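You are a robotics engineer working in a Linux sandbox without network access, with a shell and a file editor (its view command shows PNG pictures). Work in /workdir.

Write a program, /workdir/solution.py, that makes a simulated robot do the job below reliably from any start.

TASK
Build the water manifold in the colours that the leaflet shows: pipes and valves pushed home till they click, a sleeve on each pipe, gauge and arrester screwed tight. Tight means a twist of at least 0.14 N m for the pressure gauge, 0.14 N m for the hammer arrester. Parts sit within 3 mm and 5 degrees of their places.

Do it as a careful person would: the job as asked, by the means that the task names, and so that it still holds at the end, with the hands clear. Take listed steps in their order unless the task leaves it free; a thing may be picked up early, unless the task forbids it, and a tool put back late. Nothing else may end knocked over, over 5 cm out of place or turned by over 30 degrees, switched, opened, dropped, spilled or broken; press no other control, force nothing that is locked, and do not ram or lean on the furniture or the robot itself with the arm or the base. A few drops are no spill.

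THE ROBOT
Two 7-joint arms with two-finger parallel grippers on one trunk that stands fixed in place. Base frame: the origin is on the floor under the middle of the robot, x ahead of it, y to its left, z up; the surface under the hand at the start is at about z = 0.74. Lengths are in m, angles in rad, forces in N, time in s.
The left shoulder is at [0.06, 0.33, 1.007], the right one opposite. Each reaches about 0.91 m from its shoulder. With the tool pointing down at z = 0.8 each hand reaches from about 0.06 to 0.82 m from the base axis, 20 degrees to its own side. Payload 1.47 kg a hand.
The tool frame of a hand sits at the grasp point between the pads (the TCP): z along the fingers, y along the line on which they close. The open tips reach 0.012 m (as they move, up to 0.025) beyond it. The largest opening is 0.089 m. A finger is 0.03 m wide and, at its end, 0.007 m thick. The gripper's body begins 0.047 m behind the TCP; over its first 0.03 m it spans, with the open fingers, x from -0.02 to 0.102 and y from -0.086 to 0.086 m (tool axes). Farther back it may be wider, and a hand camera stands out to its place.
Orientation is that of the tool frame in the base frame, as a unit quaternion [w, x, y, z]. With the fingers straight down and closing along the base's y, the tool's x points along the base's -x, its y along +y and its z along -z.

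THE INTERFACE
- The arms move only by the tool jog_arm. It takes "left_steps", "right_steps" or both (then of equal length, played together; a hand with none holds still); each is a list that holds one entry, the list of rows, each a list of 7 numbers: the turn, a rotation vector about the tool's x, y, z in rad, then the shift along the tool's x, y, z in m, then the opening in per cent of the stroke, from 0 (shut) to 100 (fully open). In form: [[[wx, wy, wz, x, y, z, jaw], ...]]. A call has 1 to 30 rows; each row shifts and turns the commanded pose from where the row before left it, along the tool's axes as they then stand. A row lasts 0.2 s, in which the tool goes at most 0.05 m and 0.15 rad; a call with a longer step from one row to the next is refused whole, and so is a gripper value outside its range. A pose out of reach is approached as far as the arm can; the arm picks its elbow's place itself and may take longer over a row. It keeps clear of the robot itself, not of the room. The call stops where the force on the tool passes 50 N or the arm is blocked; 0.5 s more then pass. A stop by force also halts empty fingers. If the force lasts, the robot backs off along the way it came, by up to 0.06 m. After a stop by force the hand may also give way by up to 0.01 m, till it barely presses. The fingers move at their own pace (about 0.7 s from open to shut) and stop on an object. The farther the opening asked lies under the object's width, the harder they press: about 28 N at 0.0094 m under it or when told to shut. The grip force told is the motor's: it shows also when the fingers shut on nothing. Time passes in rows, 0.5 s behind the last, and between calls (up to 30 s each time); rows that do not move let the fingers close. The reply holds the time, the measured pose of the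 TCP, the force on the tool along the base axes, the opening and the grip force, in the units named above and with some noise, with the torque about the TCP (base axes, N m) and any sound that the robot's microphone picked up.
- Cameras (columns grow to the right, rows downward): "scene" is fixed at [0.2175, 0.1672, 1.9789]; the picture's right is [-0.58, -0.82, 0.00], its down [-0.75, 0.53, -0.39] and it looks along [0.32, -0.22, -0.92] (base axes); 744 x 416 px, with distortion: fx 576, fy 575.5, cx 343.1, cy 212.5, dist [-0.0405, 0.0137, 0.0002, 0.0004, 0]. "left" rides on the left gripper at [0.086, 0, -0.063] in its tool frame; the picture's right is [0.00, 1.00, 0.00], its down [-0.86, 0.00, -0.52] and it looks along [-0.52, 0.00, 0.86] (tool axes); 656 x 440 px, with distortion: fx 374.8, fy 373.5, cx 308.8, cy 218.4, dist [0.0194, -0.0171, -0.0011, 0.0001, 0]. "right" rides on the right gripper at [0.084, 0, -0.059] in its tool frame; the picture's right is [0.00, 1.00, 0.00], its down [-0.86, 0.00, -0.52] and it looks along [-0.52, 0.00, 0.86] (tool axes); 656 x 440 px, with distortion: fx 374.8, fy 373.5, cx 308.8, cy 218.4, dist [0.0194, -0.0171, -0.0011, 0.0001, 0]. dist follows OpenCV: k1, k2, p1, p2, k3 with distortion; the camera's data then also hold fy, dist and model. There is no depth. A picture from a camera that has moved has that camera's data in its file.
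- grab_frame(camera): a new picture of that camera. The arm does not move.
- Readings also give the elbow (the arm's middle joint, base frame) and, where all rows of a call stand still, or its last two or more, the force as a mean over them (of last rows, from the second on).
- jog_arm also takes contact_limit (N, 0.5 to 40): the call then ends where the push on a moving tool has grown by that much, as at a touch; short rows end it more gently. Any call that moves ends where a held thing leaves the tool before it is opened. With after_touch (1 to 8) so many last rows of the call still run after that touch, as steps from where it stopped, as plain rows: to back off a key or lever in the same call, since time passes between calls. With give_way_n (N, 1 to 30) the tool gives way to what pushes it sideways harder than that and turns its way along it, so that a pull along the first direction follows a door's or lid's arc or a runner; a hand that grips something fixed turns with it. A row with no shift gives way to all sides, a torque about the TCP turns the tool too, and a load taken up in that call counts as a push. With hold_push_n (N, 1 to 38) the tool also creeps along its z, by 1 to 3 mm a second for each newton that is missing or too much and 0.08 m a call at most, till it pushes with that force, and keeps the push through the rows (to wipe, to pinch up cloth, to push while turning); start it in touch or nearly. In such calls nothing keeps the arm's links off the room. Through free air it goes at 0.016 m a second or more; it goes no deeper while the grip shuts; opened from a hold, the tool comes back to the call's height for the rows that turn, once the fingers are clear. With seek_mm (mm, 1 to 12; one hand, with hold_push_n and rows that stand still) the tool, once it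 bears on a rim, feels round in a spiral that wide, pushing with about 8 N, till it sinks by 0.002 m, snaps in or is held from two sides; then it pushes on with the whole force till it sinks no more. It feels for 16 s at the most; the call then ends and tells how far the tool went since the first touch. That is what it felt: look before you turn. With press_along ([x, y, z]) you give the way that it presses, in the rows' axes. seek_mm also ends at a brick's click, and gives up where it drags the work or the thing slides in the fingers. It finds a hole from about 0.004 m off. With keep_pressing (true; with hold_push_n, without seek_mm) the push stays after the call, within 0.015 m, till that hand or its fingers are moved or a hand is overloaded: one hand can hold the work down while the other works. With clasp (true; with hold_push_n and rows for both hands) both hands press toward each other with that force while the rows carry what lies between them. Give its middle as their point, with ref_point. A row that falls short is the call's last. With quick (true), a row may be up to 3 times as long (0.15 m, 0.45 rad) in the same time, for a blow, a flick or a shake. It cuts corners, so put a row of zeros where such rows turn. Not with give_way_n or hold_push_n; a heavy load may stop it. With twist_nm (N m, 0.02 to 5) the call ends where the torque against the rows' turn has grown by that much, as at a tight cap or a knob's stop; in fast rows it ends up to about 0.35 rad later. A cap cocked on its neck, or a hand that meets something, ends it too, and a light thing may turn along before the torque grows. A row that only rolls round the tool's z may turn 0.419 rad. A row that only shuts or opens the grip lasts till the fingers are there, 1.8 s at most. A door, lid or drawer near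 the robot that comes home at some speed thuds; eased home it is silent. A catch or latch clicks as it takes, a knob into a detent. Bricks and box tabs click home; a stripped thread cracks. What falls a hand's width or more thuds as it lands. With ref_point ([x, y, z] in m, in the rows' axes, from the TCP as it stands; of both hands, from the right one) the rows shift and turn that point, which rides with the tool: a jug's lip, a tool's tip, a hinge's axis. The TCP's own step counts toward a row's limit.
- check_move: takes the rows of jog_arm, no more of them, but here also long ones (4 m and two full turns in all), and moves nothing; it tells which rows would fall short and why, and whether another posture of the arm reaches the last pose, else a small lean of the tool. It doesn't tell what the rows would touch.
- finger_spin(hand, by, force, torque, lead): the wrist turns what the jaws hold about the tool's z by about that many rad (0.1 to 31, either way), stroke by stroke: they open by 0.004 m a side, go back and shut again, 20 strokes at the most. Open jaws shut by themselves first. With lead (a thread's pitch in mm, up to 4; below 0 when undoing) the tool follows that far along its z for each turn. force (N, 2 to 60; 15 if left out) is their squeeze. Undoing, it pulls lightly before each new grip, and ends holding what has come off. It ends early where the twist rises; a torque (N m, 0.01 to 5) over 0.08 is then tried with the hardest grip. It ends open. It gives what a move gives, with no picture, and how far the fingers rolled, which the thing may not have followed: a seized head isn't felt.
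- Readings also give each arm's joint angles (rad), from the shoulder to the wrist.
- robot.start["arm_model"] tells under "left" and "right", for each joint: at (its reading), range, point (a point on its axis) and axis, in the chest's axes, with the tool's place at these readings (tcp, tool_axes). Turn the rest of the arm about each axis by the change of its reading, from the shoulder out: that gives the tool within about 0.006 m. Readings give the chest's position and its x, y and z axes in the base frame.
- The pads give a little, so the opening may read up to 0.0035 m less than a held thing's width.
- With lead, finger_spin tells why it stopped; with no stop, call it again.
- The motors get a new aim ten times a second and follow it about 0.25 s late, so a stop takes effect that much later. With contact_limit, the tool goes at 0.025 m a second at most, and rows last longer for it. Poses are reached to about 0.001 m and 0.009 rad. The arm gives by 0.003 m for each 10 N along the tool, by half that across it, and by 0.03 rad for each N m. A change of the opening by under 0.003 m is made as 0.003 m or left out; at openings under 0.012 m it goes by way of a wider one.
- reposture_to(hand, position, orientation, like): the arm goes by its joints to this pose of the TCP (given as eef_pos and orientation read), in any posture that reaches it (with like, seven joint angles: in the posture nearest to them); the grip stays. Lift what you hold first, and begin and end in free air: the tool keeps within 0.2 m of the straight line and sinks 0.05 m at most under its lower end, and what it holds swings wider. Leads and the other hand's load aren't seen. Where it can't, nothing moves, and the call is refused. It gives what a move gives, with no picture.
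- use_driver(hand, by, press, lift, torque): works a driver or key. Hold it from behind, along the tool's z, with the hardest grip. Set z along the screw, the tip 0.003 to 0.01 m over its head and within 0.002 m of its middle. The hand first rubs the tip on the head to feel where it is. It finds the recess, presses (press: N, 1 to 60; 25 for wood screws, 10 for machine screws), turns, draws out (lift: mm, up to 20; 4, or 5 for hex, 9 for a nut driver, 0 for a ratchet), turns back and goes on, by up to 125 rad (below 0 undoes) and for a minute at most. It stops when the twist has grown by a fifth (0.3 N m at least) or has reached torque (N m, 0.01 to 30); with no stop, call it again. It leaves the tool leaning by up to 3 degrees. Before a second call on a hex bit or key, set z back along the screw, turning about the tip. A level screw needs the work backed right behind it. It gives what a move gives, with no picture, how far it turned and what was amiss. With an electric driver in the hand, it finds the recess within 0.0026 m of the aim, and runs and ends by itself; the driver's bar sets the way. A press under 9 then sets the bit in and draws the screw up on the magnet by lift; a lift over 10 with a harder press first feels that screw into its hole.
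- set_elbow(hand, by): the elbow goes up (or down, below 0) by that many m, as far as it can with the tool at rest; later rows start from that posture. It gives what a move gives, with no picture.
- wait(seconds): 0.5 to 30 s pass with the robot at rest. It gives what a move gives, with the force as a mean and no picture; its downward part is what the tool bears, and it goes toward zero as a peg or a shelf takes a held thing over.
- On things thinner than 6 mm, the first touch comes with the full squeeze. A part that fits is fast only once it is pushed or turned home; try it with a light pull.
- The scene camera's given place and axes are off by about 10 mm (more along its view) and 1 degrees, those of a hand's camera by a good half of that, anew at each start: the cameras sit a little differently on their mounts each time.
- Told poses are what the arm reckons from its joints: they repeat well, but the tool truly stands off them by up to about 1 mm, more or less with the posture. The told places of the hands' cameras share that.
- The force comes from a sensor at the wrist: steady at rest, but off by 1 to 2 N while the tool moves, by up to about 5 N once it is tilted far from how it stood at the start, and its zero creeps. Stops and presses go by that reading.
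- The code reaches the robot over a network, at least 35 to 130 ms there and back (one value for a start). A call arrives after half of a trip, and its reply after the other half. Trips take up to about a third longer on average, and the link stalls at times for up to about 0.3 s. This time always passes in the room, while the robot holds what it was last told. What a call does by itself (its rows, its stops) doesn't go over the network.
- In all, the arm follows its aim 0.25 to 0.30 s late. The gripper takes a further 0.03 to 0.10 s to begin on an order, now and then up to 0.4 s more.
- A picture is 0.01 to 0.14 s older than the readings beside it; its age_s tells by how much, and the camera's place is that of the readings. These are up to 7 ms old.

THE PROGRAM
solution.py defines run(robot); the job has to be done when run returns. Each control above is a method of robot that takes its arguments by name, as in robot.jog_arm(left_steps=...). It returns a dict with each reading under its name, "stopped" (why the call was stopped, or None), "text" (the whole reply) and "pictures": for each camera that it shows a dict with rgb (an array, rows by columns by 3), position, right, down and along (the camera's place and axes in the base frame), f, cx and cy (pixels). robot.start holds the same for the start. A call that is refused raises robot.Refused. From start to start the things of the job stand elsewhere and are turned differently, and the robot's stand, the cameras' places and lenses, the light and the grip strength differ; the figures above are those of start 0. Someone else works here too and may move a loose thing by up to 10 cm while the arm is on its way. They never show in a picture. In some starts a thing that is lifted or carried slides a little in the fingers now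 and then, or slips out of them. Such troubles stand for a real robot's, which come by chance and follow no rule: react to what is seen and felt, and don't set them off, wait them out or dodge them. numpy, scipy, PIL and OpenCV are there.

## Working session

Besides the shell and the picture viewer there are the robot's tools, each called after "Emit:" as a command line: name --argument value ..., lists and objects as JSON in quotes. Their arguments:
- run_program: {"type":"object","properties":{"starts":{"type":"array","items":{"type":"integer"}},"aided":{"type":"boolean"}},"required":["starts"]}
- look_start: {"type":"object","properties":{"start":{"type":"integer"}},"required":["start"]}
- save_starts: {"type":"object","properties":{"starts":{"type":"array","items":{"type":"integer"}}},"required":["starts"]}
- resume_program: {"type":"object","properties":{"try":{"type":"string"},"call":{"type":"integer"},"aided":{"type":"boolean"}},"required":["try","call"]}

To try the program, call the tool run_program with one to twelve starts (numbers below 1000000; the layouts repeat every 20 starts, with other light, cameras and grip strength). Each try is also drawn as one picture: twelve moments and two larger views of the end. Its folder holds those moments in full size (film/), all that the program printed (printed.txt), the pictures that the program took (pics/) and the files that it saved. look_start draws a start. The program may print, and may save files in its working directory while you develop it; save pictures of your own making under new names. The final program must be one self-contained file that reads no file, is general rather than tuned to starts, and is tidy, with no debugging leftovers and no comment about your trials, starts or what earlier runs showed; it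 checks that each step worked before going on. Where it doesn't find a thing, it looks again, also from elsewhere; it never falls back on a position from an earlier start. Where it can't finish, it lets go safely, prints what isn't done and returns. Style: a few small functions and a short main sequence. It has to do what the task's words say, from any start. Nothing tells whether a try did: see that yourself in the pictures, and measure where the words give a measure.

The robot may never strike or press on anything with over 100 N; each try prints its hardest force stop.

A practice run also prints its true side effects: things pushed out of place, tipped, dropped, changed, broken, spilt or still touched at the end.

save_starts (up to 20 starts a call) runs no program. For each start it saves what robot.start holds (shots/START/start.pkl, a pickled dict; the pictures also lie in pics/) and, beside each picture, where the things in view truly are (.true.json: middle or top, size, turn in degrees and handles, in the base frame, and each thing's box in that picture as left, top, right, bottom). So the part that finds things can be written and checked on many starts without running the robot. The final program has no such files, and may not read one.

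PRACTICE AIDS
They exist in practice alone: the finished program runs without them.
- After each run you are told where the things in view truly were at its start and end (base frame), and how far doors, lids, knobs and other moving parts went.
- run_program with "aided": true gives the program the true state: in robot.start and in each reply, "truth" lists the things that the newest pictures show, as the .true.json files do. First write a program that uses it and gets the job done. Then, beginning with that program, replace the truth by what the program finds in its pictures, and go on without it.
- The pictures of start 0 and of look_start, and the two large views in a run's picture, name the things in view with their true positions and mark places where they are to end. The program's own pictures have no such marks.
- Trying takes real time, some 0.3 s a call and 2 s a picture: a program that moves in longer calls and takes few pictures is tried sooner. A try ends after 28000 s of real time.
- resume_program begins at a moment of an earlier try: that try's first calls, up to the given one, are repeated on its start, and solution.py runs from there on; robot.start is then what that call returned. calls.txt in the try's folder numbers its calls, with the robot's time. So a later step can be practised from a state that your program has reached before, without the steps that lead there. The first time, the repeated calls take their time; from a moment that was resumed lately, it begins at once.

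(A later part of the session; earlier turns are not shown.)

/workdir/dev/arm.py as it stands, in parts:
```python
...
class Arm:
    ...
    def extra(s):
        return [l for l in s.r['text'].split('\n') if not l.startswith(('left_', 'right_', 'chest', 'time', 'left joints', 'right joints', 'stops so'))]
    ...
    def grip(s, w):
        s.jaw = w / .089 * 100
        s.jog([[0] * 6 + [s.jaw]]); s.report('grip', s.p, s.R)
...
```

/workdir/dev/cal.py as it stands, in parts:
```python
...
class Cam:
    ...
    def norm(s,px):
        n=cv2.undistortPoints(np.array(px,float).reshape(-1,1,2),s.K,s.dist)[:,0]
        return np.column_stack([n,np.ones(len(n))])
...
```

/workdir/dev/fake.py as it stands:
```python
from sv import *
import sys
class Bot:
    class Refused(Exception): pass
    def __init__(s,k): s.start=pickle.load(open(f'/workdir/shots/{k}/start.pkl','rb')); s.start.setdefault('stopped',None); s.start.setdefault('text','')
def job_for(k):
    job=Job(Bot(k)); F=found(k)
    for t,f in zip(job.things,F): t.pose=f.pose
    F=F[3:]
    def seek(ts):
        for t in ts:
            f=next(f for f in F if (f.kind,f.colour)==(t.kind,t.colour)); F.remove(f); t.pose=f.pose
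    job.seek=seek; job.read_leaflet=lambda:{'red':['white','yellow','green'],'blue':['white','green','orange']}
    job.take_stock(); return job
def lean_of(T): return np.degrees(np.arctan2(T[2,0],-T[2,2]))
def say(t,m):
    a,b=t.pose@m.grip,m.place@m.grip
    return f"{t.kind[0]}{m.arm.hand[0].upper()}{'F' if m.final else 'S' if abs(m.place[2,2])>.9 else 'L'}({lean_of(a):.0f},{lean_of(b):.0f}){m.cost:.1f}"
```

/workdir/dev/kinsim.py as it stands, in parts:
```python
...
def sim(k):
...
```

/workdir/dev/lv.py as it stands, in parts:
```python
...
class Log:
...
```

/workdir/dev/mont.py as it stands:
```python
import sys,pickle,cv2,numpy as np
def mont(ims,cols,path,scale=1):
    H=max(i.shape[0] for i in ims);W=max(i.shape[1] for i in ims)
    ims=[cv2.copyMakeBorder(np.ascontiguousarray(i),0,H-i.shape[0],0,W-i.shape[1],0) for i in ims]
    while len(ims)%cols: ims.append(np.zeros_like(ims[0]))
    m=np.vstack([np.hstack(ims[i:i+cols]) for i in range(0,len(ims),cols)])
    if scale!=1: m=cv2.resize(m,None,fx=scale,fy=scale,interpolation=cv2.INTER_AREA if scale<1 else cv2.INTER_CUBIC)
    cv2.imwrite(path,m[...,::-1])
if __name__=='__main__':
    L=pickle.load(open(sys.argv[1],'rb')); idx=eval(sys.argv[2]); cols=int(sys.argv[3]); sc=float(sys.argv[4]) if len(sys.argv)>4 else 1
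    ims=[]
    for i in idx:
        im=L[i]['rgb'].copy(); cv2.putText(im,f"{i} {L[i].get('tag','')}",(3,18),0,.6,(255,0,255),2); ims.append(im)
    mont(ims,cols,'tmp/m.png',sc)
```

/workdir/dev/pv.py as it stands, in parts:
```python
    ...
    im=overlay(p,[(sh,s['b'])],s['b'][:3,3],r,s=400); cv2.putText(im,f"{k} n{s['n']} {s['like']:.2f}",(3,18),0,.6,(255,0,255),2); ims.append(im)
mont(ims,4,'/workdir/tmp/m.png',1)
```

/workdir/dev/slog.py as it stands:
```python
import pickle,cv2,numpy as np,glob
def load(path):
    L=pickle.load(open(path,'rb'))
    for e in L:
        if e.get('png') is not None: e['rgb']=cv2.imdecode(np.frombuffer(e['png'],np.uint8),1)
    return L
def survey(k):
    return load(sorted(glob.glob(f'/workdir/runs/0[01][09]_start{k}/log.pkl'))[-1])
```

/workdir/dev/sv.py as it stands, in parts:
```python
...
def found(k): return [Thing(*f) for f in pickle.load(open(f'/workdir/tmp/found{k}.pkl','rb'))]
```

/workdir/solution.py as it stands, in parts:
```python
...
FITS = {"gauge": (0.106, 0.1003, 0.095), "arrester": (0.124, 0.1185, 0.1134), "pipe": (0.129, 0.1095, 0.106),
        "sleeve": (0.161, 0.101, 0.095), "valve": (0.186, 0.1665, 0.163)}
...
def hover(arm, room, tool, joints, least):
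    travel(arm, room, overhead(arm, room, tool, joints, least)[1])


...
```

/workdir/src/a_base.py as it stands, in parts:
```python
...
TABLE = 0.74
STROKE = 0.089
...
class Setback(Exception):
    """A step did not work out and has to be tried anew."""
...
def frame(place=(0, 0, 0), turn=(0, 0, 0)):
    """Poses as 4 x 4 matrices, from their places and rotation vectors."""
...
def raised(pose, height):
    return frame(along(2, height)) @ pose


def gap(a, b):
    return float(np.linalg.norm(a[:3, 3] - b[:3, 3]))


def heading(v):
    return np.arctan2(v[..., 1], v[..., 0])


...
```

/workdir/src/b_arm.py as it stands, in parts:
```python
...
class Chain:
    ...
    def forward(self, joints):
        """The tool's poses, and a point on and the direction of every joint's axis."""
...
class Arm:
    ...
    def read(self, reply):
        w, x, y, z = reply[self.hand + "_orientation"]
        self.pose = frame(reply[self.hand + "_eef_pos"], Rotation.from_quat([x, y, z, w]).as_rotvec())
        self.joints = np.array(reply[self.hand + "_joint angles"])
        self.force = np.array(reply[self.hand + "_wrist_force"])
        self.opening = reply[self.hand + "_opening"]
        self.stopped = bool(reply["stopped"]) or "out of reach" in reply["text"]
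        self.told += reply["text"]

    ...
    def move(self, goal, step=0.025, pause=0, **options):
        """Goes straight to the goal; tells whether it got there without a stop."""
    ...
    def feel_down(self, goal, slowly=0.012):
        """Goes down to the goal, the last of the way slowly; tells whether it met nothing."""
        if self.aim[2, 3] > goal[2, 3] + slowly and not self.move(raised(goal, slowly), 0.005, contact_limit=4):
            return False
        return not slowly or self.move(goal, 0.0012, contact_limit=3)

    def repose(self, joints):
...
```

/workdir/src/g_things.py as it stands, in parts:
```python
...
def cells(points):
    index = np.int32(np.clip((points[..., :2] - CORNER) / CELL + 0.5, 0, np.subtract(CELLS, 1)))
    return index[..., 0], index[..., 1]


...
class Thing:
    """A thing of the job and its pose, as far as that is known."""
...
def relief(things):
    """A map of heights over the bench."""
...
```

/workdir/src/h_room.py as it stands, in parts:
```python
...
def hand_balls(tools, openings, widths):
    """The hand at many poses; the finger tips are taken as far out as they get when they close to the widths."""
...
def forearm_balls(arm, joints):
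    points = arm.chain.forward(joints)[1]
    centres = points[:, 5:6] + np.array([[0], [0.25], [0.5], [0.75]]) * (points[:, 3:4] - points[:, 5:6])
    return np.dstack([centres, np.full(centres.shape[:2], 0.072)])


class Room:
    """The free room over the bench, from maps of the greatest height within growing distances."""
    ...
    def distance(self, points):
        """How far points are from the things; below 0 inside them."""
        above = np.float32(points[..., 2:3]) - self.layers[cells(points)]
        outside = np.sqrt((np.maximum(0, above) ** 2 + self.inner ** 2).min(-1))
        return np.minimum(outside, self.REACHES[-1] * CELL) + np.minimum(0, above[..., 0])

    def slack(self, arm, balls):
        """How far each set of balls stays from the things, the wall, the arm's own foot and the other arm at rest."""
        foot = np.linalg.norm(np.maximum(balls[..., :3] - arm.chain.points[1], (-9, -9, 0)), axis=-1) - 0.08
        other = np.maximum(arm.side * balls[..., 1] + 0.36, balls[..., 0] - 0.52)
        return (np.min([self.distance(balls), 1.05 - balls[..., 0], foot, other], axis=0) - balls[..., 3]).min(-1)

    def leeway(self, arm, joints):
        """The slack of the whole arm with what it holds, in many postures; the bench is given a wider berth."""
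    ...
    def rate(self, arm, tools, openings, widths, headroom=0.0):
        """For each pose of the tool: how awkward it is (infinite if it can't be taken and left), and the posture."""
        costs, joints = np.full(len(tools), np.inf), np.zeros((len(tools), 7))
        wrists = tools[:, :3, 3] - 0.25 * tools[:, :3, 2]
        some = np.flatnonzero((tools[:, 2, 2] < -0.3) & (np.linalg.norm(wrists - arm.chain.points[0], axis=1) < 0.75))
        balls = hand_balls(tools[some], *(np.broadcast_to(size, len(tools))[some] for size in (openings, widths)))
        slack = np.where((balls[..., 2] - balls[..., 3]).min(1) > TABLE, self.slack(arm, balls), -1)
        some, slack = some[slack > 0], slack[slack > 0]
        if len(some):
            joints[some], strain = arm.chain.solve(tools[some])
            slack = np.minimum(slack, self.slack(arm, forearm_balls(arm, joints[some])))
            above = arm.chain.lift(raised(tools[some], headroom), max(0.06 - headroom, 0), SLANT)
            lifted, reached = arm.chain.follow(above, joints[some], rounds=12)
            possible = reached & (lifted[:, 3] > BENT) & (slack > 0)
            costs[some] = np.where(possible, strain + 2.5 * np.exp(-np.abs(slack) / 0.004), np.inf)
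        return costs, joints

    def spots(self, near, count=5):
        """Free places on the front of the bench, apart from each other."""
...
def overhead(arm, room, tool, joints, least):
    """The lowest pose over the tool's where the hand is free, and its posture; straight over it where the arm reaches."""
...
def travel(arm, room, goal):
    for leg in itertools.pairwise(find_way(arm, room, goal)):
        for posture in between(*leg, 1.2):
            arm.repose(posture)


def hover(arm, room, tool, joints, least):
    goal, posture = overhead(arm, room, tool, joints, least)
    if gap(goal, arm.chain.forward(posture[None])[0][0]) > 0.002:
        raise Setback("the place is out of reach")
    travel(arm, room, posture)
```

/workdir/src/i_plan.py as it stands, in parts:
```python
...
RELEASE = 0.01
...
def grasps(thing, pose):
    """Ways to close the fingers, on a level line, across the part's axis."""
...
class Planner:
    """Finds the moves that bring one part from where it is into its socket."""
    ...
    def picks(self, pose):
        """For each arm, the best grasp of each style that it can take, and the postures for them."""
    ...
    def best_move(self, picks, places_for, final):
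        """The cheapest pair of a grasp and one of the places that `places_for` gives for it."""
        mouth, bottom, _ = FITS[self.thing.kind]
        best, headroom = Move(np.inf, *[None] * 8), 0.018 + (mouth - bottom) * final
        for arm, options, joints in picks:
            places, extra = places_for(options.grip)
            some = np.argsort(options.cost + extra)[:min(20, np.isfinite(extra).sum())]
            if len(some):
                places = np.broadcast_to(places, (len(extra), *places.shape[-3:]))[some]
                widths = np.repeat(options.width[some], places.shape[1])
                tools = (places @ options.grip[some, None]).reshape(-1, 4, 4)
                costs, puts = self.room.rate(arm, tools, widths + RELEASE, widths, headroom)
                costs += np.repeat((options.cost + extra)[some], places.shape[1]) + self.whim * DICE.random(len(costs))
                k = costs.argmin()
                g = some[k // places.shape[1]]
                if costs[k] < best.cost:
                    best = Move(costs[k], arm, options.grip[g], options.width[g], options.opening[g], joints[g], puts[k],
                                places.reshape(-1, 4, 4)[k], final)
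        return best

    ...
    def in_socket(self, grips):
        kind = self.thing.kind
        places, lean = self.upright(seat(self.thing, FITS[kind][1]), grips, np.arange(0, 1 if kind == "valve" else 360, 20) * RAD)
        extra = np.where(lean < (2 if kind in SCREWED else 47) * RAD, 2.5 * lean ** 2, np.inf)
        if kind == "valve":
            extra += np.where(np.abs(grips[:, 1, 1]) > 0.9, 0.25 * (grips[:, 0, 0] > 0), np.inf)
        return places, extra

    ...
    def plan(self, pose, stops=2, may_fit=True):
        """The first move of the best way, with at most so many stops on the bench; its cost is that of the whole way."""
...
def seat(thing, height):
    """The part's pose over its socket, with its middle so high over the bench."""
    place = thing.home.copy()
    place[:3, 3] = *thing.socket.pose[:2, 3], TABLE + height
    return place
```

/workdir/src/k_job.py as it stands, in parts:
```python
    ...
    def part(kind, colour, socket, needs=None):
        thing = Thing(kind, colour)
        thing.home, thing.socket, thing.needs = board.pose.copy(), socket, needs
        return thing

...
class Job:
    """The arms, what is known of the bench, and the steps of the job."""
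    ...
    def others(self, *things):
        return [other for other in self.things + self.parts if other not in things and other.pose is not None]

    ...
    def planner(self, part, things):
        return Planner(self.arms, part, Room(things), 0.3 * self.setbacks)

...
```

```bash
cd /workdir/dev; export OMP_NUM_THREADS=1; cat > x.py <<'E'
from fake import *
job=job_for(7)
V=[p for p in job.parts if p.kind=='valve']
for p in job.parts:
    if p.kind!='valve': p.pose=seat(p,FITS[p.kind][2])
for n,v in enumerate(V[:3]):
    print('socket',v.socket.pose[:3,3])
    v.pose=frame((.42,0,TABLE+.035))
    room=Room(job.others(*V)+[Thing('valve','red',seat(u,FITS['valve'][2])) for u in V[:n]])
    G=grasps(v,v.pose); pl=Planner(job.arms,v,room); places,extra=pl.in_socket(G.grip)
    ok=np.isfinite(extra)
    for arm in job.arms:
        tools=places[ok][:,0]@G.grip[ok]
        for hr in(0,.02,.0375):
            c,q=room.rate(arm,tools,G.width[ok]+RELEASE,G.width[ok],hr); c=c+extra[ok]+G.cost[ok]; o=np.argsort(c)[:80:8]
            print(arm.hand,hr,np.isfinite(c).sum(),[f"{c[i]:.1f} l{lean_of(tools[i]):.0f} y{np.degrees(heading(tools[i][:3,0])):.0f} e{q[i,3]:.2f}" for i in o[:5] if np.isfinite(c[i])])
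E
python3 x.py; grep -h -o "[^\"']*out of reach[^\"']*" -r /workdir/runs/01[1-5]*/calls.txt /workdir/runs/01[1-5]*/printed.txt | cut -c1-300 | head -5; python3 - <<'E'
from lv import *
for k in (1,2,3,9):
    g=Log(14,k)
    for e in g.L:
        if e['what']=='call' and 'reach' in e['rep']['text']: print(k,e['n'],e['rep']['stopped'],[l for l in e['rep']['text'].split('\n') if 'reach' in l])
E
```

```text
socket [0.74 0.08 0.85]
left 0 124 ['0.4 l10 y-20 e0.99', '0.6 l20 y-20 e1.37', '0.8 l20 y-20 e1.34', '1.0 l20 y-0 e1.34', '1.2 l30 y20 e1.41']
left 0.02 124 ['0.4 l10 y-20 e0.99', '0.6 l20 y-20 e1.37', '0.8 l20 y-20 e1.34', '1.0 l20 y-0 e1.34', '1.2 l30 y20 e1.41']
left 0.0375 124 ['0.4 l10 y-20 e0.99', '0.6 l20 y-20 e1.37', '0.8 l20 y-20 e1.34', '1.0 l20 y-0 e1.34', '1.2 l30 y20 e1.41']
right 0 70 ['0.9 l20 y20 e0.61', '1.4 l30 y20 e1.16', '1.9 l-30 y180 e0.96', '2.1 l-20 y-160 e0.60', '2.3 l30 y-0 e0.99']
right 0.02 66 ['0.9 l20 y20 e0.61', '1.4 l30 y20 e1.16', '1.9 l30 y-0 e0.97', '2.2 l-45 y160 e0.90', '2.3 l45 y20 e1.48']
right 0.0375 58 ['1.1 l30 y20 e1.14', '1.5 l30 y-0 e0.99', '2.1 l-30 y180 e0.93', '2.3 l-30 y180 e0.98', '2.4 l-45 y160 e0.94']
socket [0.74 0.02 0.85]
left 0 102 ['0.8 l20 y-0 e1.14', '1.0 l20 y20 e0.91', '1.3 l-20 y-160 e0.97', '1.5 l20 y-20 e1.20', '1.7 l-20 y180 e1.13']
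left 0.02 96 ['0.8 l20 y-0 e1.14', '1.1 l-20 y180 e1.10', '1.3 l-30 y-160 e1.18', '1.6 l20 y-0 e1.14', '1.8 l-20 y180 e1.15']
left 0.0375 90 ['0.8 l20 y-0 e1.14', '1.1 l20 y-20 e1.18', '1.4 l30 y-0 e1.39', '1.7 l20 y-0 e1.16', '1.9 l-20 y180 e1.10']
right 0 92 ['0.8 l20 y-0 e0.94', '1.2 l-30 y180 e1.25', '1.6 l20 y-0 e0.94', '1.8 l20 y-20 e0.60', '2.0 l-30 y180 e1.25']
right 0.02 90 ['0.8 l20 y-0 e0.94', '1.2 l-30 y180 e1.25', '1.6 l20 y-0 e0.94', '1.8 l20 y-20 e0.60', '2.1 l20 y20 e1.07']
right 0.0375 86 ['0.8 l20 y-0 e0.94', '1.2 l-30 y180 e1.25', '1.6 l20 y-0 e0.94', '2.0 l30 y20 e1.37', '2.2 l-45 y180 e1.49']
socket [ 0.74 -0.04  0.85]
left 0 84 ['0.8 l20 y-0 e0.82', '1.3 l30 y20 e0.90', '1.5 l30 y20 e0.92', '2.0 l-30 y-160 e0.89', '2.2 l-45 y180 e1.44']
left 0.02 84 ['0.8 l20 y-0 e0.82', '1.3 l30 y20 e0.90', '1.5 l30 y20 e0.92', '2.0 l-30 y-160 e0.89', '2.2 l-45 y180 e1.44']
left 0.0375 84 ['0.8 l20 y-0 e0.82', '1.3 l30 y20 e0.90', '1.5 l30 y20 e0.92', '2.0 l-30 y-160 e0.89', '2.2 l-45 y180 e1.44']
right 0 112 ['0.6 l10 y-0 e0.76', '0.9 l20 y-0 e1.18', '1.2 l30 y-0 e1.46', '1.4 l-30 y180 e1.43', '1.6 l30 y-20 e1.26']
right 0.02 108 ['0.6 l10 y-0 e0.76', '0.9 l20 y-0 e1.18', '1.3 l-30 y180 e1.45', '1.5 l-20 y160 e1.04', '1.6 l10 y-0 e0.68']
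right 0.0375 100 ['0.6 l10 y-0 e0.76', '1.1 l-20 y180 e1.17', '1.4 l10 y-0 e0.76', '1.6 l20 y-0 e1.21', '1.8 l-20 y180 e1.22']
2 285 None ['left hand out of reach, approached as far as the arm can: row 1 (row 1: the arm is stretched; short by 0.004 m and 0.0 rad)']
```

```bash
cd /workdir; python3 - <<'E'
def edit(p,*pairs):
    s=open(p).read()
    for a,b in pairs:
        assert s.count(a)==1,(p,a,s.count(a))
        s=s.replace(a,b)
    open(p,'w').write(s)
edit('src/h_room.py',('''    goal, posture = overhead(arm, room, tool, joints, least)
    if gap(goal, arm.chain.forward(posture[None])[0][0]) > 0.002:
        raise Setback("the place is out of reach")
    travel(arm, room, posture)
''','''    travel(arm, room, overhead(arm, room, tool, joints, least)[1])
'''))
edit('src/b_arm.py',('''        self.stopped = bool(reply["stopped"]) or "out of reach" in reply["text"]
''','''        self.stretched = "out of reach" in reply["text"]
        self.stopped = bool(reply["stopped"]) or self.stretched
'''),
('''        if self.aim[2, 3] > goal[2, 3] + slowly and not self.move(raised(goal, slowly), 0.005, contact_limit=4):
            return False
        return not slowly or self.move(goal, 0.0012, contact_limit=3)
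''','''        free = self.aim[2, 3] <= goal[2, 3] + slowly or self.move(raised(goal, slowly), 0.005, contact_limit=4)
        free = free and (not slowly or self.move(goal, 0.0012, contact_limit=3))
        if not free and self.stretched:
            raise Setback("the place is out of reach")
        return free
'''))
E
cd dev; export OMP_NUM_THREADS=1; cat > x.py <<'E'
import kinsim,sv
from kinsim import *
def sf(s,part):
    print('SLIDE',part,part.pose, part.socket.pose[:3,3]); pl=s.planner(part,s.others(part))
    for arm,o,j in pl.picks(part.pose):
        places,extra=pl.in_socket(o.grip); od=np.argsort(o.cost+extra)[:40]
        c,_=pl.room.rate(arm,places[od,0]@o.grip[od],o.width[od]+RELEASE,o.width[od],.0375)
        print(arm.hand,len(o.cost),[f'{lean_of(part.pose@o.grip[i]):.0f}:{(o.cost+extra)[i]:.1f}+{x:.1f}' for i,x in zip(od,c)])
    raise SystemError('x')
Job.slide_free=sf
FW0=kinsim.FW
def fw(arm,room,goal):
    try: return FW0(arm,room,goal)
    except Setback:
        import traceback; traceback.print_stack(limit=6)
        print(arm.hand,arm.pose[:3,3],arm.joints,goal,room.leeway(arm,np.array([arm.joints,goal])),arm.chain.forward(goal[None])[0][0]); raise SystemError('y')
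kinsim.FW=fw
sim(int(sys.argv[1]))
E
python3 x.py 7 > /tmp/a 2>&1 & python3 x.py 13 > /tmp/b 2>&1; wait; cat /tmp/a /tmp/b
```

```text
SLIDE red valve [[ 0.41  0.15  0.9   0.68]
 [-0.84 -0.31  0.44 -0.28]
 [ 0.34 -0.94  0.    0.75]
 [ 0.    0.    0.    1.  ]] [0.74 0.02 0.85]
left 0 []
right 82 ['-20:inf+inf', '-20:inf+inf', '-10:inf+inf', '-10:inf+inf', '-10:inf+inf', '-10:inf+inf', '0:inf+inf', '0:inf+inf', '0:inf+inf', '0:inf+inf', '0:inf+inf', '0:inf+inf', '10:inf+inf', '10:inf+inf', '10:inf+inf', '20:inf+inf', '20:inf+inf', '20:inf+inf', '30:inf+inf', '30:inf+inf', '30:inf+inf', '30:inf+inf', '30:inf+inf', '45:inf+inf', '45:inf+inf', '45:inf+inf', '45:inf+inf', '45:inf+inf', '60:inf+inf', '60:inf+inf', '60:inf+inf', '60:inf+inf', '60:inf+inf', '-10:inf+inf', '-10:inf+inf', '-0:inf+inf', '-0:inf+inf', '10:inf+inf', '10:inf+inf', '20:inf+inf']
7 71s calls 406 leeway [13. 27.] short [] gLS(0,0)1.3 gRF(0,0)0.0 aLS(45,-45)3.0 aRF(0,0)0.6 pLF(10,10)0.5 l12 pLF(10,10)0.5 l12 pLF(20,20)0.5 r12 pLF(0,0)0.1 l0 pLF(0,0)0.1 l0 pLF(0,0)0.1 l0 sLF(10,10)0.9 sLF(20,20)1.1 sRF(10,10)0.8 sLF(0,0)0.6 sLF(0,0)0.6 sLF(0,0)0.8 vRL(10,10)3.6 vRS(-30,60)2.3 vLF(10,10)0.5 l12 vRS(45,-45)2.2 x
  File "<string>", line 1553, in carry_out
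  File "<string>", line 1195, in take
  File "<string>", line 1000, in hover
  File "<string>", line 994, in travel
  File "/workdir/dev/kinsim.py", line 43, in fw
    way=FW(arm,room,goal); Q=np.vstack([between(*l,.02) for l in itertools.pairwise(way)])
  File "/workdir/dev/x.py", line 15, in fw
    import traceback; traceback.print_stack(limit=6)
right [ 0.33 -0.48  1.1 ] [-0.47 -0.8  -0.1   2.39  0.08  1.29 -0.57] [ 1.18  0.65 -0.07  1.82  0.27 -0.74 -0.08] [ 0.03 -0.01] [[ 0.14  0.79  0.59  0.44]
 [ 0.11 -0.61  0.79  0.31]
 [ 0.98 -0.04 -0.18  1.02]
 [ 0.    0.    0.    1.  ]]
13 26s calls 81 leeway [15. 27.] short [] vRL(20,20)4.0 gLS(20,20)1.5 gLF(0,0)0.1 aRS(60,-30)2.9 y
```

```bash
cd /workdir; python3 - <<'E'
def edit(p,*pairs):
    s=open(p).read()
    for a,b in pairs:
        assert s.count(a)==1,(p,a,s.count(a))
        s=s.replace(a,b)
    open(p,'w').write(s)
edit('src/i_plan.py',("[:min(20, np.isfinite(extra).sum())]","[:min(400 // places.shape[-3], np.isfinite(extra).sum())]"))
E
cd dev; export OMP_NUM_THREADS=1; cat > x.py <<'E'
from fake import *
job=job_for(13); a=next(p for p in job.parts if p.kind=='arrester'); print(a.pose)
arm=job.arms[1]; room=job.room()
q=np.array([[ 1.18,  0.65 ,-0.07 , 1.82  ,0.27 ,-0.74, -0.08]])
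T=arm.chain.forward(q)[0]
for name,balls in(('hand',hand_balls(T,STROKE,.02)),('fore',forearm_balls(arm,q))):
    foot = np.linalg.norm(np.maximum(balls[..., :3] - arm.chain.points[1], (-9, -9, 0)), axis=-1) - 0.08
    other = np.maximum(arm.side * balls[..., 1] + 0.36, balls[..., 0] - 0.52)
    print(name,[(x-balls[...,3]).min().round(3) for x in(room.distance(balls),foot,other)])
for arm,o,j in job.planner(a,job.others(a)).picks(a.pose):
    od=np.argsort(o.cost)[:12]; print(arm.hand,[f'l{lean_of(a.pose@o.grip[i]):.0f} {o.cost[i]:.1f}' for i in od])
E
python3 x.py
```

```text
[[ 0.79  0.   -0.61  0.47]
 [-0.61  0.   -0.79  0.35]
 [ 0.    1.    0.    0.75]
 [ 0.    0.    0.    1.  ]]
hand [np.float64(0.044), np.float64(0.369), np.float64(-0.007)]
fore [np.float64(0.027), np.float64(0.171), np.float64(0.174)]
left ['l0 0.1', 'l10 0.2', 'l-10 0.2', 'l-20 0.3', 'l-0 0.3', 'l-10 0.3', 'l20 0.4', 'l0 0.4', 'l-10 0.4', 'l0 0.4', 'l-30 0.4', 'l-20 0.4']
right ['l60 1.6', 'l45 1.8', 'l60 2.3', 'l-30 2.7', 'l45 2.8', 'l-30 3.3']
```

```bash
cd /workdir; python3 - <<'E'
def edit(p,*pairs):
    s=open(p).read()
    for a,b in pairs:
        assert s.count(a)==1,(p,a,s.count(a))
        s=s.replace(a,b)
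    open(p,'w').write(s)
edit('src/h_room.py',("    def slack(self, arm, balls):","    def slack(self, arm, balls, berth=0.0):"),
("balls[..., 0] - 0.52)\n","balls[..., 0] - 0.52) - berth\n"),
("self.slack(arm, balls), -1)","self.slack(arm, balls, 0.05), -1)"))
E
cd dev; export OMP_NUM_THREADS=1; python3 kinsim.py "[7,19,0,4,6]" > /tmp/a & python3 kinsim.py "[13,12,14,10,15]" > /tmp/b; wait; cat /tmp/a /tmp/b
```

```text
7 99s calls 660 leeway [13. 27.] short [] gLS(0,0)1.3 gRF(0,0)0.0 aLS(45,-45)3.0 aRF(0,0)0.6 pLF(10,10)0.5 l12 pLF(10,10)0.5 l12 pLF(20,20)0.5 r12 pLF(0,0)0.1 l0 pLF(0,0)0.1 l0 pLF(0,0)0.1 l0 sLF(10,10)0.9 sLF(20,20)1.1 sRF(10,10)0.8 sLF(0,0)0.6 sLF(0,0)0.6 sLF(0,0)0.8 vRL(10,10)3.6 vRS(-30,60)2.3 vLF(10,10)0.5 l12 vRL(0,0)4.0 vLS(-30,60)2.7 vRF(-20,-20)0.9 r24 vRL(0,0)3.9 vRS(-30,60)2.6 vRF(10,10)0.8 r12 vLL(-30,-30)4.6 vRS(-30,60)2.2 vLF(0,0)0.3 l0 vRL(10,0)4.4 vLS(45,-45)2.3 vRF(0,0)0.4 r0 vRS(45,-45)2.3 vRF(0,0)0.5 r0 **The manifold is built.**
19 99s calls 635 leeway [14. 27.] short [] gLS(-10,42)1.7 gRF(0,0)0.0 aLL(0,0)3.2 aRS(-30,60)1.9 aRF(0,0)0.0 pLF(10,10)0.5 r0 pLF(10,10)0.6 r0 pRF(10,10)0.2 r0 pLF(0,0)0.1 l0 pLF(0,0)0.1 l0 pRF(0,0)0.1 r0 sRF(0,0)0.7 sLF(20,20)1.1 sLF(20,20)1.1 sLF(0,0)0.6 sLF(0,0)0.6 sRF(20,20)1.4 vRL(0,0)4.2 vRS(45,-45)2.2 vLF(-10,-10)0.4 l12 vRL(0,0)3.8 vLS(45,-45)2.6 vRF(0,0)0.5 r0 vRS(60,-30)2.6 vRF(0,0)0.6 r0 vRS(-30,60)2.2 vLF(0,0)0.3 l0 vRL(0,0)4.7 vRS(-30,60)2.4 vLF(0,0)0.5 r0 vRS(-30,60)2.6 vRF(0,0)0.6 r0 **The manifold is built.**
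0 86s calls 597 leeway [14. 27.] short [] gLS(10,10)1.3 gRF(0,0)0.0 aLS(-30,60)3.9 aRF(0,0)0.0 pLF(10,10)0.4 r0 pRF(10,10)0.4 r0 pRF(0,0)0.1 r0 pLF(0,0)0.1 l0 pRF(0,0)0.1 r0 pRF(0,0)0.1 r0 sLF(10,10)0.9 sRF(10,10)1.4 sRF(0,0)0.6 sLF(0,0)0.6 sLF(10,10)0.9 sLF(20,20)1.3 vRL(0,0)4.2 vLS(45,-45)2.4 vRF(0,0)0.4 r0 vRS(-30,60)2.7 vRF(0,0)0.6 r0 vRL(0,0)3.9 vLS(45,-45)2.5 vRF(0,0)0.4 r0 vRS(-30,60)2.3 vRF(0,0)0.3 r0 vRS(-30,60)2.6 vRF(0,0)0.6 r0 vRS(45,-45)2.7 vRF(0,0)0.5 r0 **The manifold is built.**
4 91s calls 637 leeway [14. 27.] short [] sLS(20,20)2.0 vLL(20,0)6.0 gRF(0,0)0.1 aLS(45,-45)2.0 aRF(0,0)0.0 pLF(0,0)0.3 l0 pLF(10,10)0.5 r0 pLF(10,10)0.4 r0 pLF(0,0)0.1 l0 pLF(0,0)0.1 l0 pLF(0,0)0.1 l0 sLF(0,0)0.6 sRF(0,0)0.7 sLF(20,20)1.1 sLF(0,0)0.7 sLF(0,0)0.6 sLF(0,0)0.7 vRS(-30,60)2.3 vLF(10,10)0.4 l12 vRL(0,0)3.8 vRS(-30,60)2.4 vLF(10,10)0.6 l12 vRS(45,-45)2.8 vRF(0,0)0.6 r0 vRL(-10,-10)3.5 vRS(45,-45)2.1 vLF(0,0)0.3 r0 vRS(-30,60)2.5 vLF(0,0)0.4 l0 vRS(-30,60)2.4 vLF(0,0)0.5 l0 **The manifold is built.**
6 96s calls 644 leeway [14. 27.] short [] DRAW[0.12  0.    0.  ] aLL(10,10)3.5 vRL(20,20)3.8 gLF(0,0)0.3 aLS(-30,60)2.1 aRF(0,0)0.0 pLF(0,0)0.2 l0 pLF(0,0)0.3 l0 pLF(10,10)0.2 r0 pLF(0,0)0.1 l0 pLF(0,0)0.1 l0 pLF(0,0)0.0 l0 sLF(0,0)0.7 sLF(0,0)0.7 sLF(10,10)0.9 sLF(0,0)0.7 sLF(0,0)0.7 sLF(0,0)0.7 vRS(-30,60)2.2 vLF(0,0)0.3 l0 vLL(-10,-10)3.9 vRS(-30,60)2.5 vLF(10,10)0.6 l12 vRS(-30,60)2.5 vRF(0,0)0.6 r0 vRS(-30,60)2.2 vRF(0,0)0.3 l0 vRS(-30,60)2.5 vLF(0,0)0.4 l0 vRS(-30,60)2.7 vLF(0,0)0.4 r0 **The manifold is built.**
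13 116s calls 718 leeway [13. 27.] short [] vRL(20,20)4.0 gLS(20,20)1.5 gLF(0,0)0.1 pLS(-10,-10)1.6 pLS(10,10)1.5 DRAW[0.02 0.02  0.  ] pLS(-10,-10)1.3 DRAW[0.02 0.02  0.  ] aRS(60,-30)3.3 aRF(0,0)0.0 pLF(0,0)0.1 l0 pLF(0,0)0.2 l0 pLF(10,10)0.2 r0 pLF(0,0)0.0 l0 pLF(0,0)0.0 l0 pLF(0,0)0.0 l0 sLF(0,0)0.6 sLF(0,0)0.7 sLF(10,10)0.8 sRF(0,0)1.0 sLF(0,0)0.6 sRF(0,0)0.6 vRS(-30,60)2.2 vLF(0,0)0.3 l0 vRL(-10,-10)4.0 vRS(-30,60)2.7 vLF(10,10)0.6 l12 vRS(-30,60)2.6 vLF(10,10)0.6 r0 vRS(-30,60)2.2 vRF(0,0)0.3 l0 vRS(-30,60)2.9 vLF(0,0)0.4 l0 vLS(60,-30)2.5 vRF(0,0)0.4 r0 **The manifold is built.**
12 71s calls 592 leeway [12. 27.] short [] gLS(45,-45)2.7 gLF(0,0)0.1 aLL(20,20)3.6 aRS(-30,60)2.1 aRF(0,0)0.3 pLF(0,0)0.3 l0 pLF(0,0)0.2 l0 pLF(0,0)0.1 l0 pLF(0,0)0.1 l0 pLF(0,0)0.1 l0 pLF(0,0)0.0 l0 sLF(10,10)0.8 sLF(0,0)0.7 sLF(10,10)0.8 sLF(0,0)0.6 sLF(0,0)0.6 sRF(0,0)0.6 vRS(-30,60)2.5 vLF(0,0)0.3 l0 vRS(-30,60)2.5 vLF(0,0)0.5 l0 vRS(-30,60)2.5 vLF(10,10)0.6 l12 vLS(45,-45)2.5 vLF(0,0)0.3 l0 vRS(-30,60)2.5 vLF(0,0)0.4 l0 vRS(45,-45)2.5 vLF(0,0)0.4 l0 **The manifold is built.**
14 86s calls 604 leeway [14. 27.] short [] gLF(0,0)0.1 aLL(-10,-10)5.9 aRS(45,-45)2.3 aRF(0,0)0.0 pLF(0,0)0.2 l0 pLF(0,0)0.2 l0 pLF(0,0)0.1 l0 pLF(0,0)0.1 l0 pLF(0,0)0.1 l0 pLF(0,0)0.0 l0 sLF(0,0)0.6 sLF(0,0)1.5 sLF(10,10)0.9 sLF(10,10)0.8 sLF(0,0)0.6 sLF(10,10)0.8 vRS(45,-45)2.5 vLF(0,0)0.4 l0 vRL(-10,-10)4.0 vLS(-30,60)2.5 vLF(0,0)0.6 l0 vRS(-30,60)2.6 vLF(10,10)0.7 l12 vRS(-30,60)2.3 vLF(0,0)0.3 l0 vRL(0,0)3.6 vRS(-30,60)2.3 vLF(0,0)0.4 l0 vRS(-30,60)2.4 vLF(0,0)0.4 l0 **The manifold is built.**
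10 92s calls 645 leeway [14. 27.] short [] sLS(10,10)3.7 gLS(10,10)1.3 gRF(0,0)0.0 aLL(-30,-30)5.7 aLS(-30,60)2.2 aRF(0,0)0.0 pLF(0,0)0.3 l0 pLF(-10,-10)0.5 r0 pRF(10,10)0.2 r0 pLF(0,0)0.1 l0 pLF(0,0)0.1 l0 pLF(0,0)0.1 l0 sLF(0,0)0.7 sLF(10,10)0.8 sLF(20,20)1.2 sLF(0,0)0.6 sLF(0,0)0.6 sRF(0,0)0.6 vRL(10,10)3.8 vLS(45,-45)2.5 vRF(10,10)0.4 r12 vRS(-30,60)2.9 vLF(10,10)0.6 l12 vRS(-30,60)3.1 vRF(0,0)0.6 r0 vRS(-30,60)3.0 vLF(0,0)0.3 l0 vRL(0,0)3.6 vRS(-30,60)2.4 vLF(0,0)0.4 r0 vRL(-20,-20)3.8 vRS(45,-45)2.3 vRF(0,0)0.5 r0 **The manifold is built.**
15 98s calls 645 leeway [14. 27.] short [] DRAW[0.02 0.02 0.  ] vLL(20,21)4.7 gLF(0,0)0.0 aRS(45,-45)2.2 aRF(0,0)0.0 pLF(0,0)0.2 l0 pLF(0,0)0.3 l0 pLF(0,0)0.1 l0 pLF(0,0)0.1 l0 pLF(0,0)0.1 l0 pLF(0,0)0.0 l0 sLF(0,0)0.7 sLF(20,20)2.1 sLF(10,10)0.8 sLF(10,10)1.0 sLF(0,0)0.9 sLF(0,0)0.6 vLS(45,-45)2.4 vLF(0,0)0.3 l0 vRS(-30,60)2.8 vLF(0,0)0.5 l0 vRL(0,0)3.7 vRS(-30,60)2.4 vLF(10,10)0.6 l12 vRS(-30,60)2.2 vLF(0,0)0.3 l0 vRL(-30,-30)4.2 vLS(45,-45)2.2 vLF(0,0)0.4 l0 vRL(0,0)4.3 vLS(45,-45)2.3 vRF(0,0)0.4 l0 **The manifold is built.**
```

```bash
cd /workdir/dev; export OMP_NUM_THREADS=1; cat > x.py <<'E'
import kinsim,sv
from kinsim import *
NM=Job.next_move
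def nm(s,part,may):
    if part.kind=='arrester':
        pl=s.planner(part,s.others(part)); picks=list(pl.picks(part.pose))
        for spot in pl.room.spots(part.socket.pose[1,3]):
            for f,fu in((pl.stood_at,0),(pl.laid_at,1)):
                m=pl.best_move(picks,partial(f,spot),False)
                print(spot,f.__name__,m.cost,*((m.arm.hand,m.place[:3,2],pl.plan(m.place,fu).cost) if np.isfinite(m.cost) else ()))
        raise SystemError('x')
    return NM(s,part,may)
Job.next_move=nm
sim(13)
E
python3 x.py
```

```text
[ 0.44 -0.37  0.74] stood_at inf
[ 0.44 -0.37  0.74] laid_at inf
[ 0.41 -0.45  0.74] stood_at inf
[ 0.41 -0.45  0.74] laid_at inf
[0.42 0.3  0.74] stood_at 1.3641029046420394 left [0. 0. 1.] inf
[0.42 0.3  0.74] laid_at 0.21018417904672662 left [-0.71  0.71  0.  ] inf
[0.42 0.39 0.74] stood_at 1.3147854155505059 left [0. 0. 1.] inf
[0.42 0.39 0.74] laid_at 0.17571123759437757 left [-1.  0.  0.] inf
[ 0.5  -0.43  0.74] stood_at inf
[ 0.5  -0.43  0.74] laid_at inf
13 26s calls 79 leeway [15. 27.] short [] vRL(20,20)4.0 gLS(20,20)1.5 gLF(0,0)0.1 x
```

```bash
cd /workdir/dev; export OMP_NUM_THREADS=1; cat > x.py <<'E'
from sv import *
ims=[]
for k in range(20):
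    F=found(k); r=Room(F); H=relief(F); im=cv2.applyColorMap(np.uint8(np.clip((H-TABLE)/.1,0,1)**.5*255),cv2.COLORMAP_VIRIDIS)[...,::-1].copy()
    for s in r.spots(-.1,5): a,b=cells(s); cv2.circle(im,(int(b),int(a)),30,(255,0,0),3)
    a,b=cells(np.array([.28,0,0])); cv2.line(im,(0,int(a)),(2000,int(a)),(255,255,255),2); cv2.line(im,(int(b),0),(int(b),900),(150,150,150),1)
    im=im[60:560,140:940][::-1,::-1].copy(); cv2.putText(im,str(k),(5,40),0,1.4,(255,255,255),3); ims.append(cv2.resize(im,None,fx=.5,fy=.5,interpolation=3))
mont(ims,5,'/workdir/tmp/m.png',1)
E
python3 x.py
```

```text
(no output)
```

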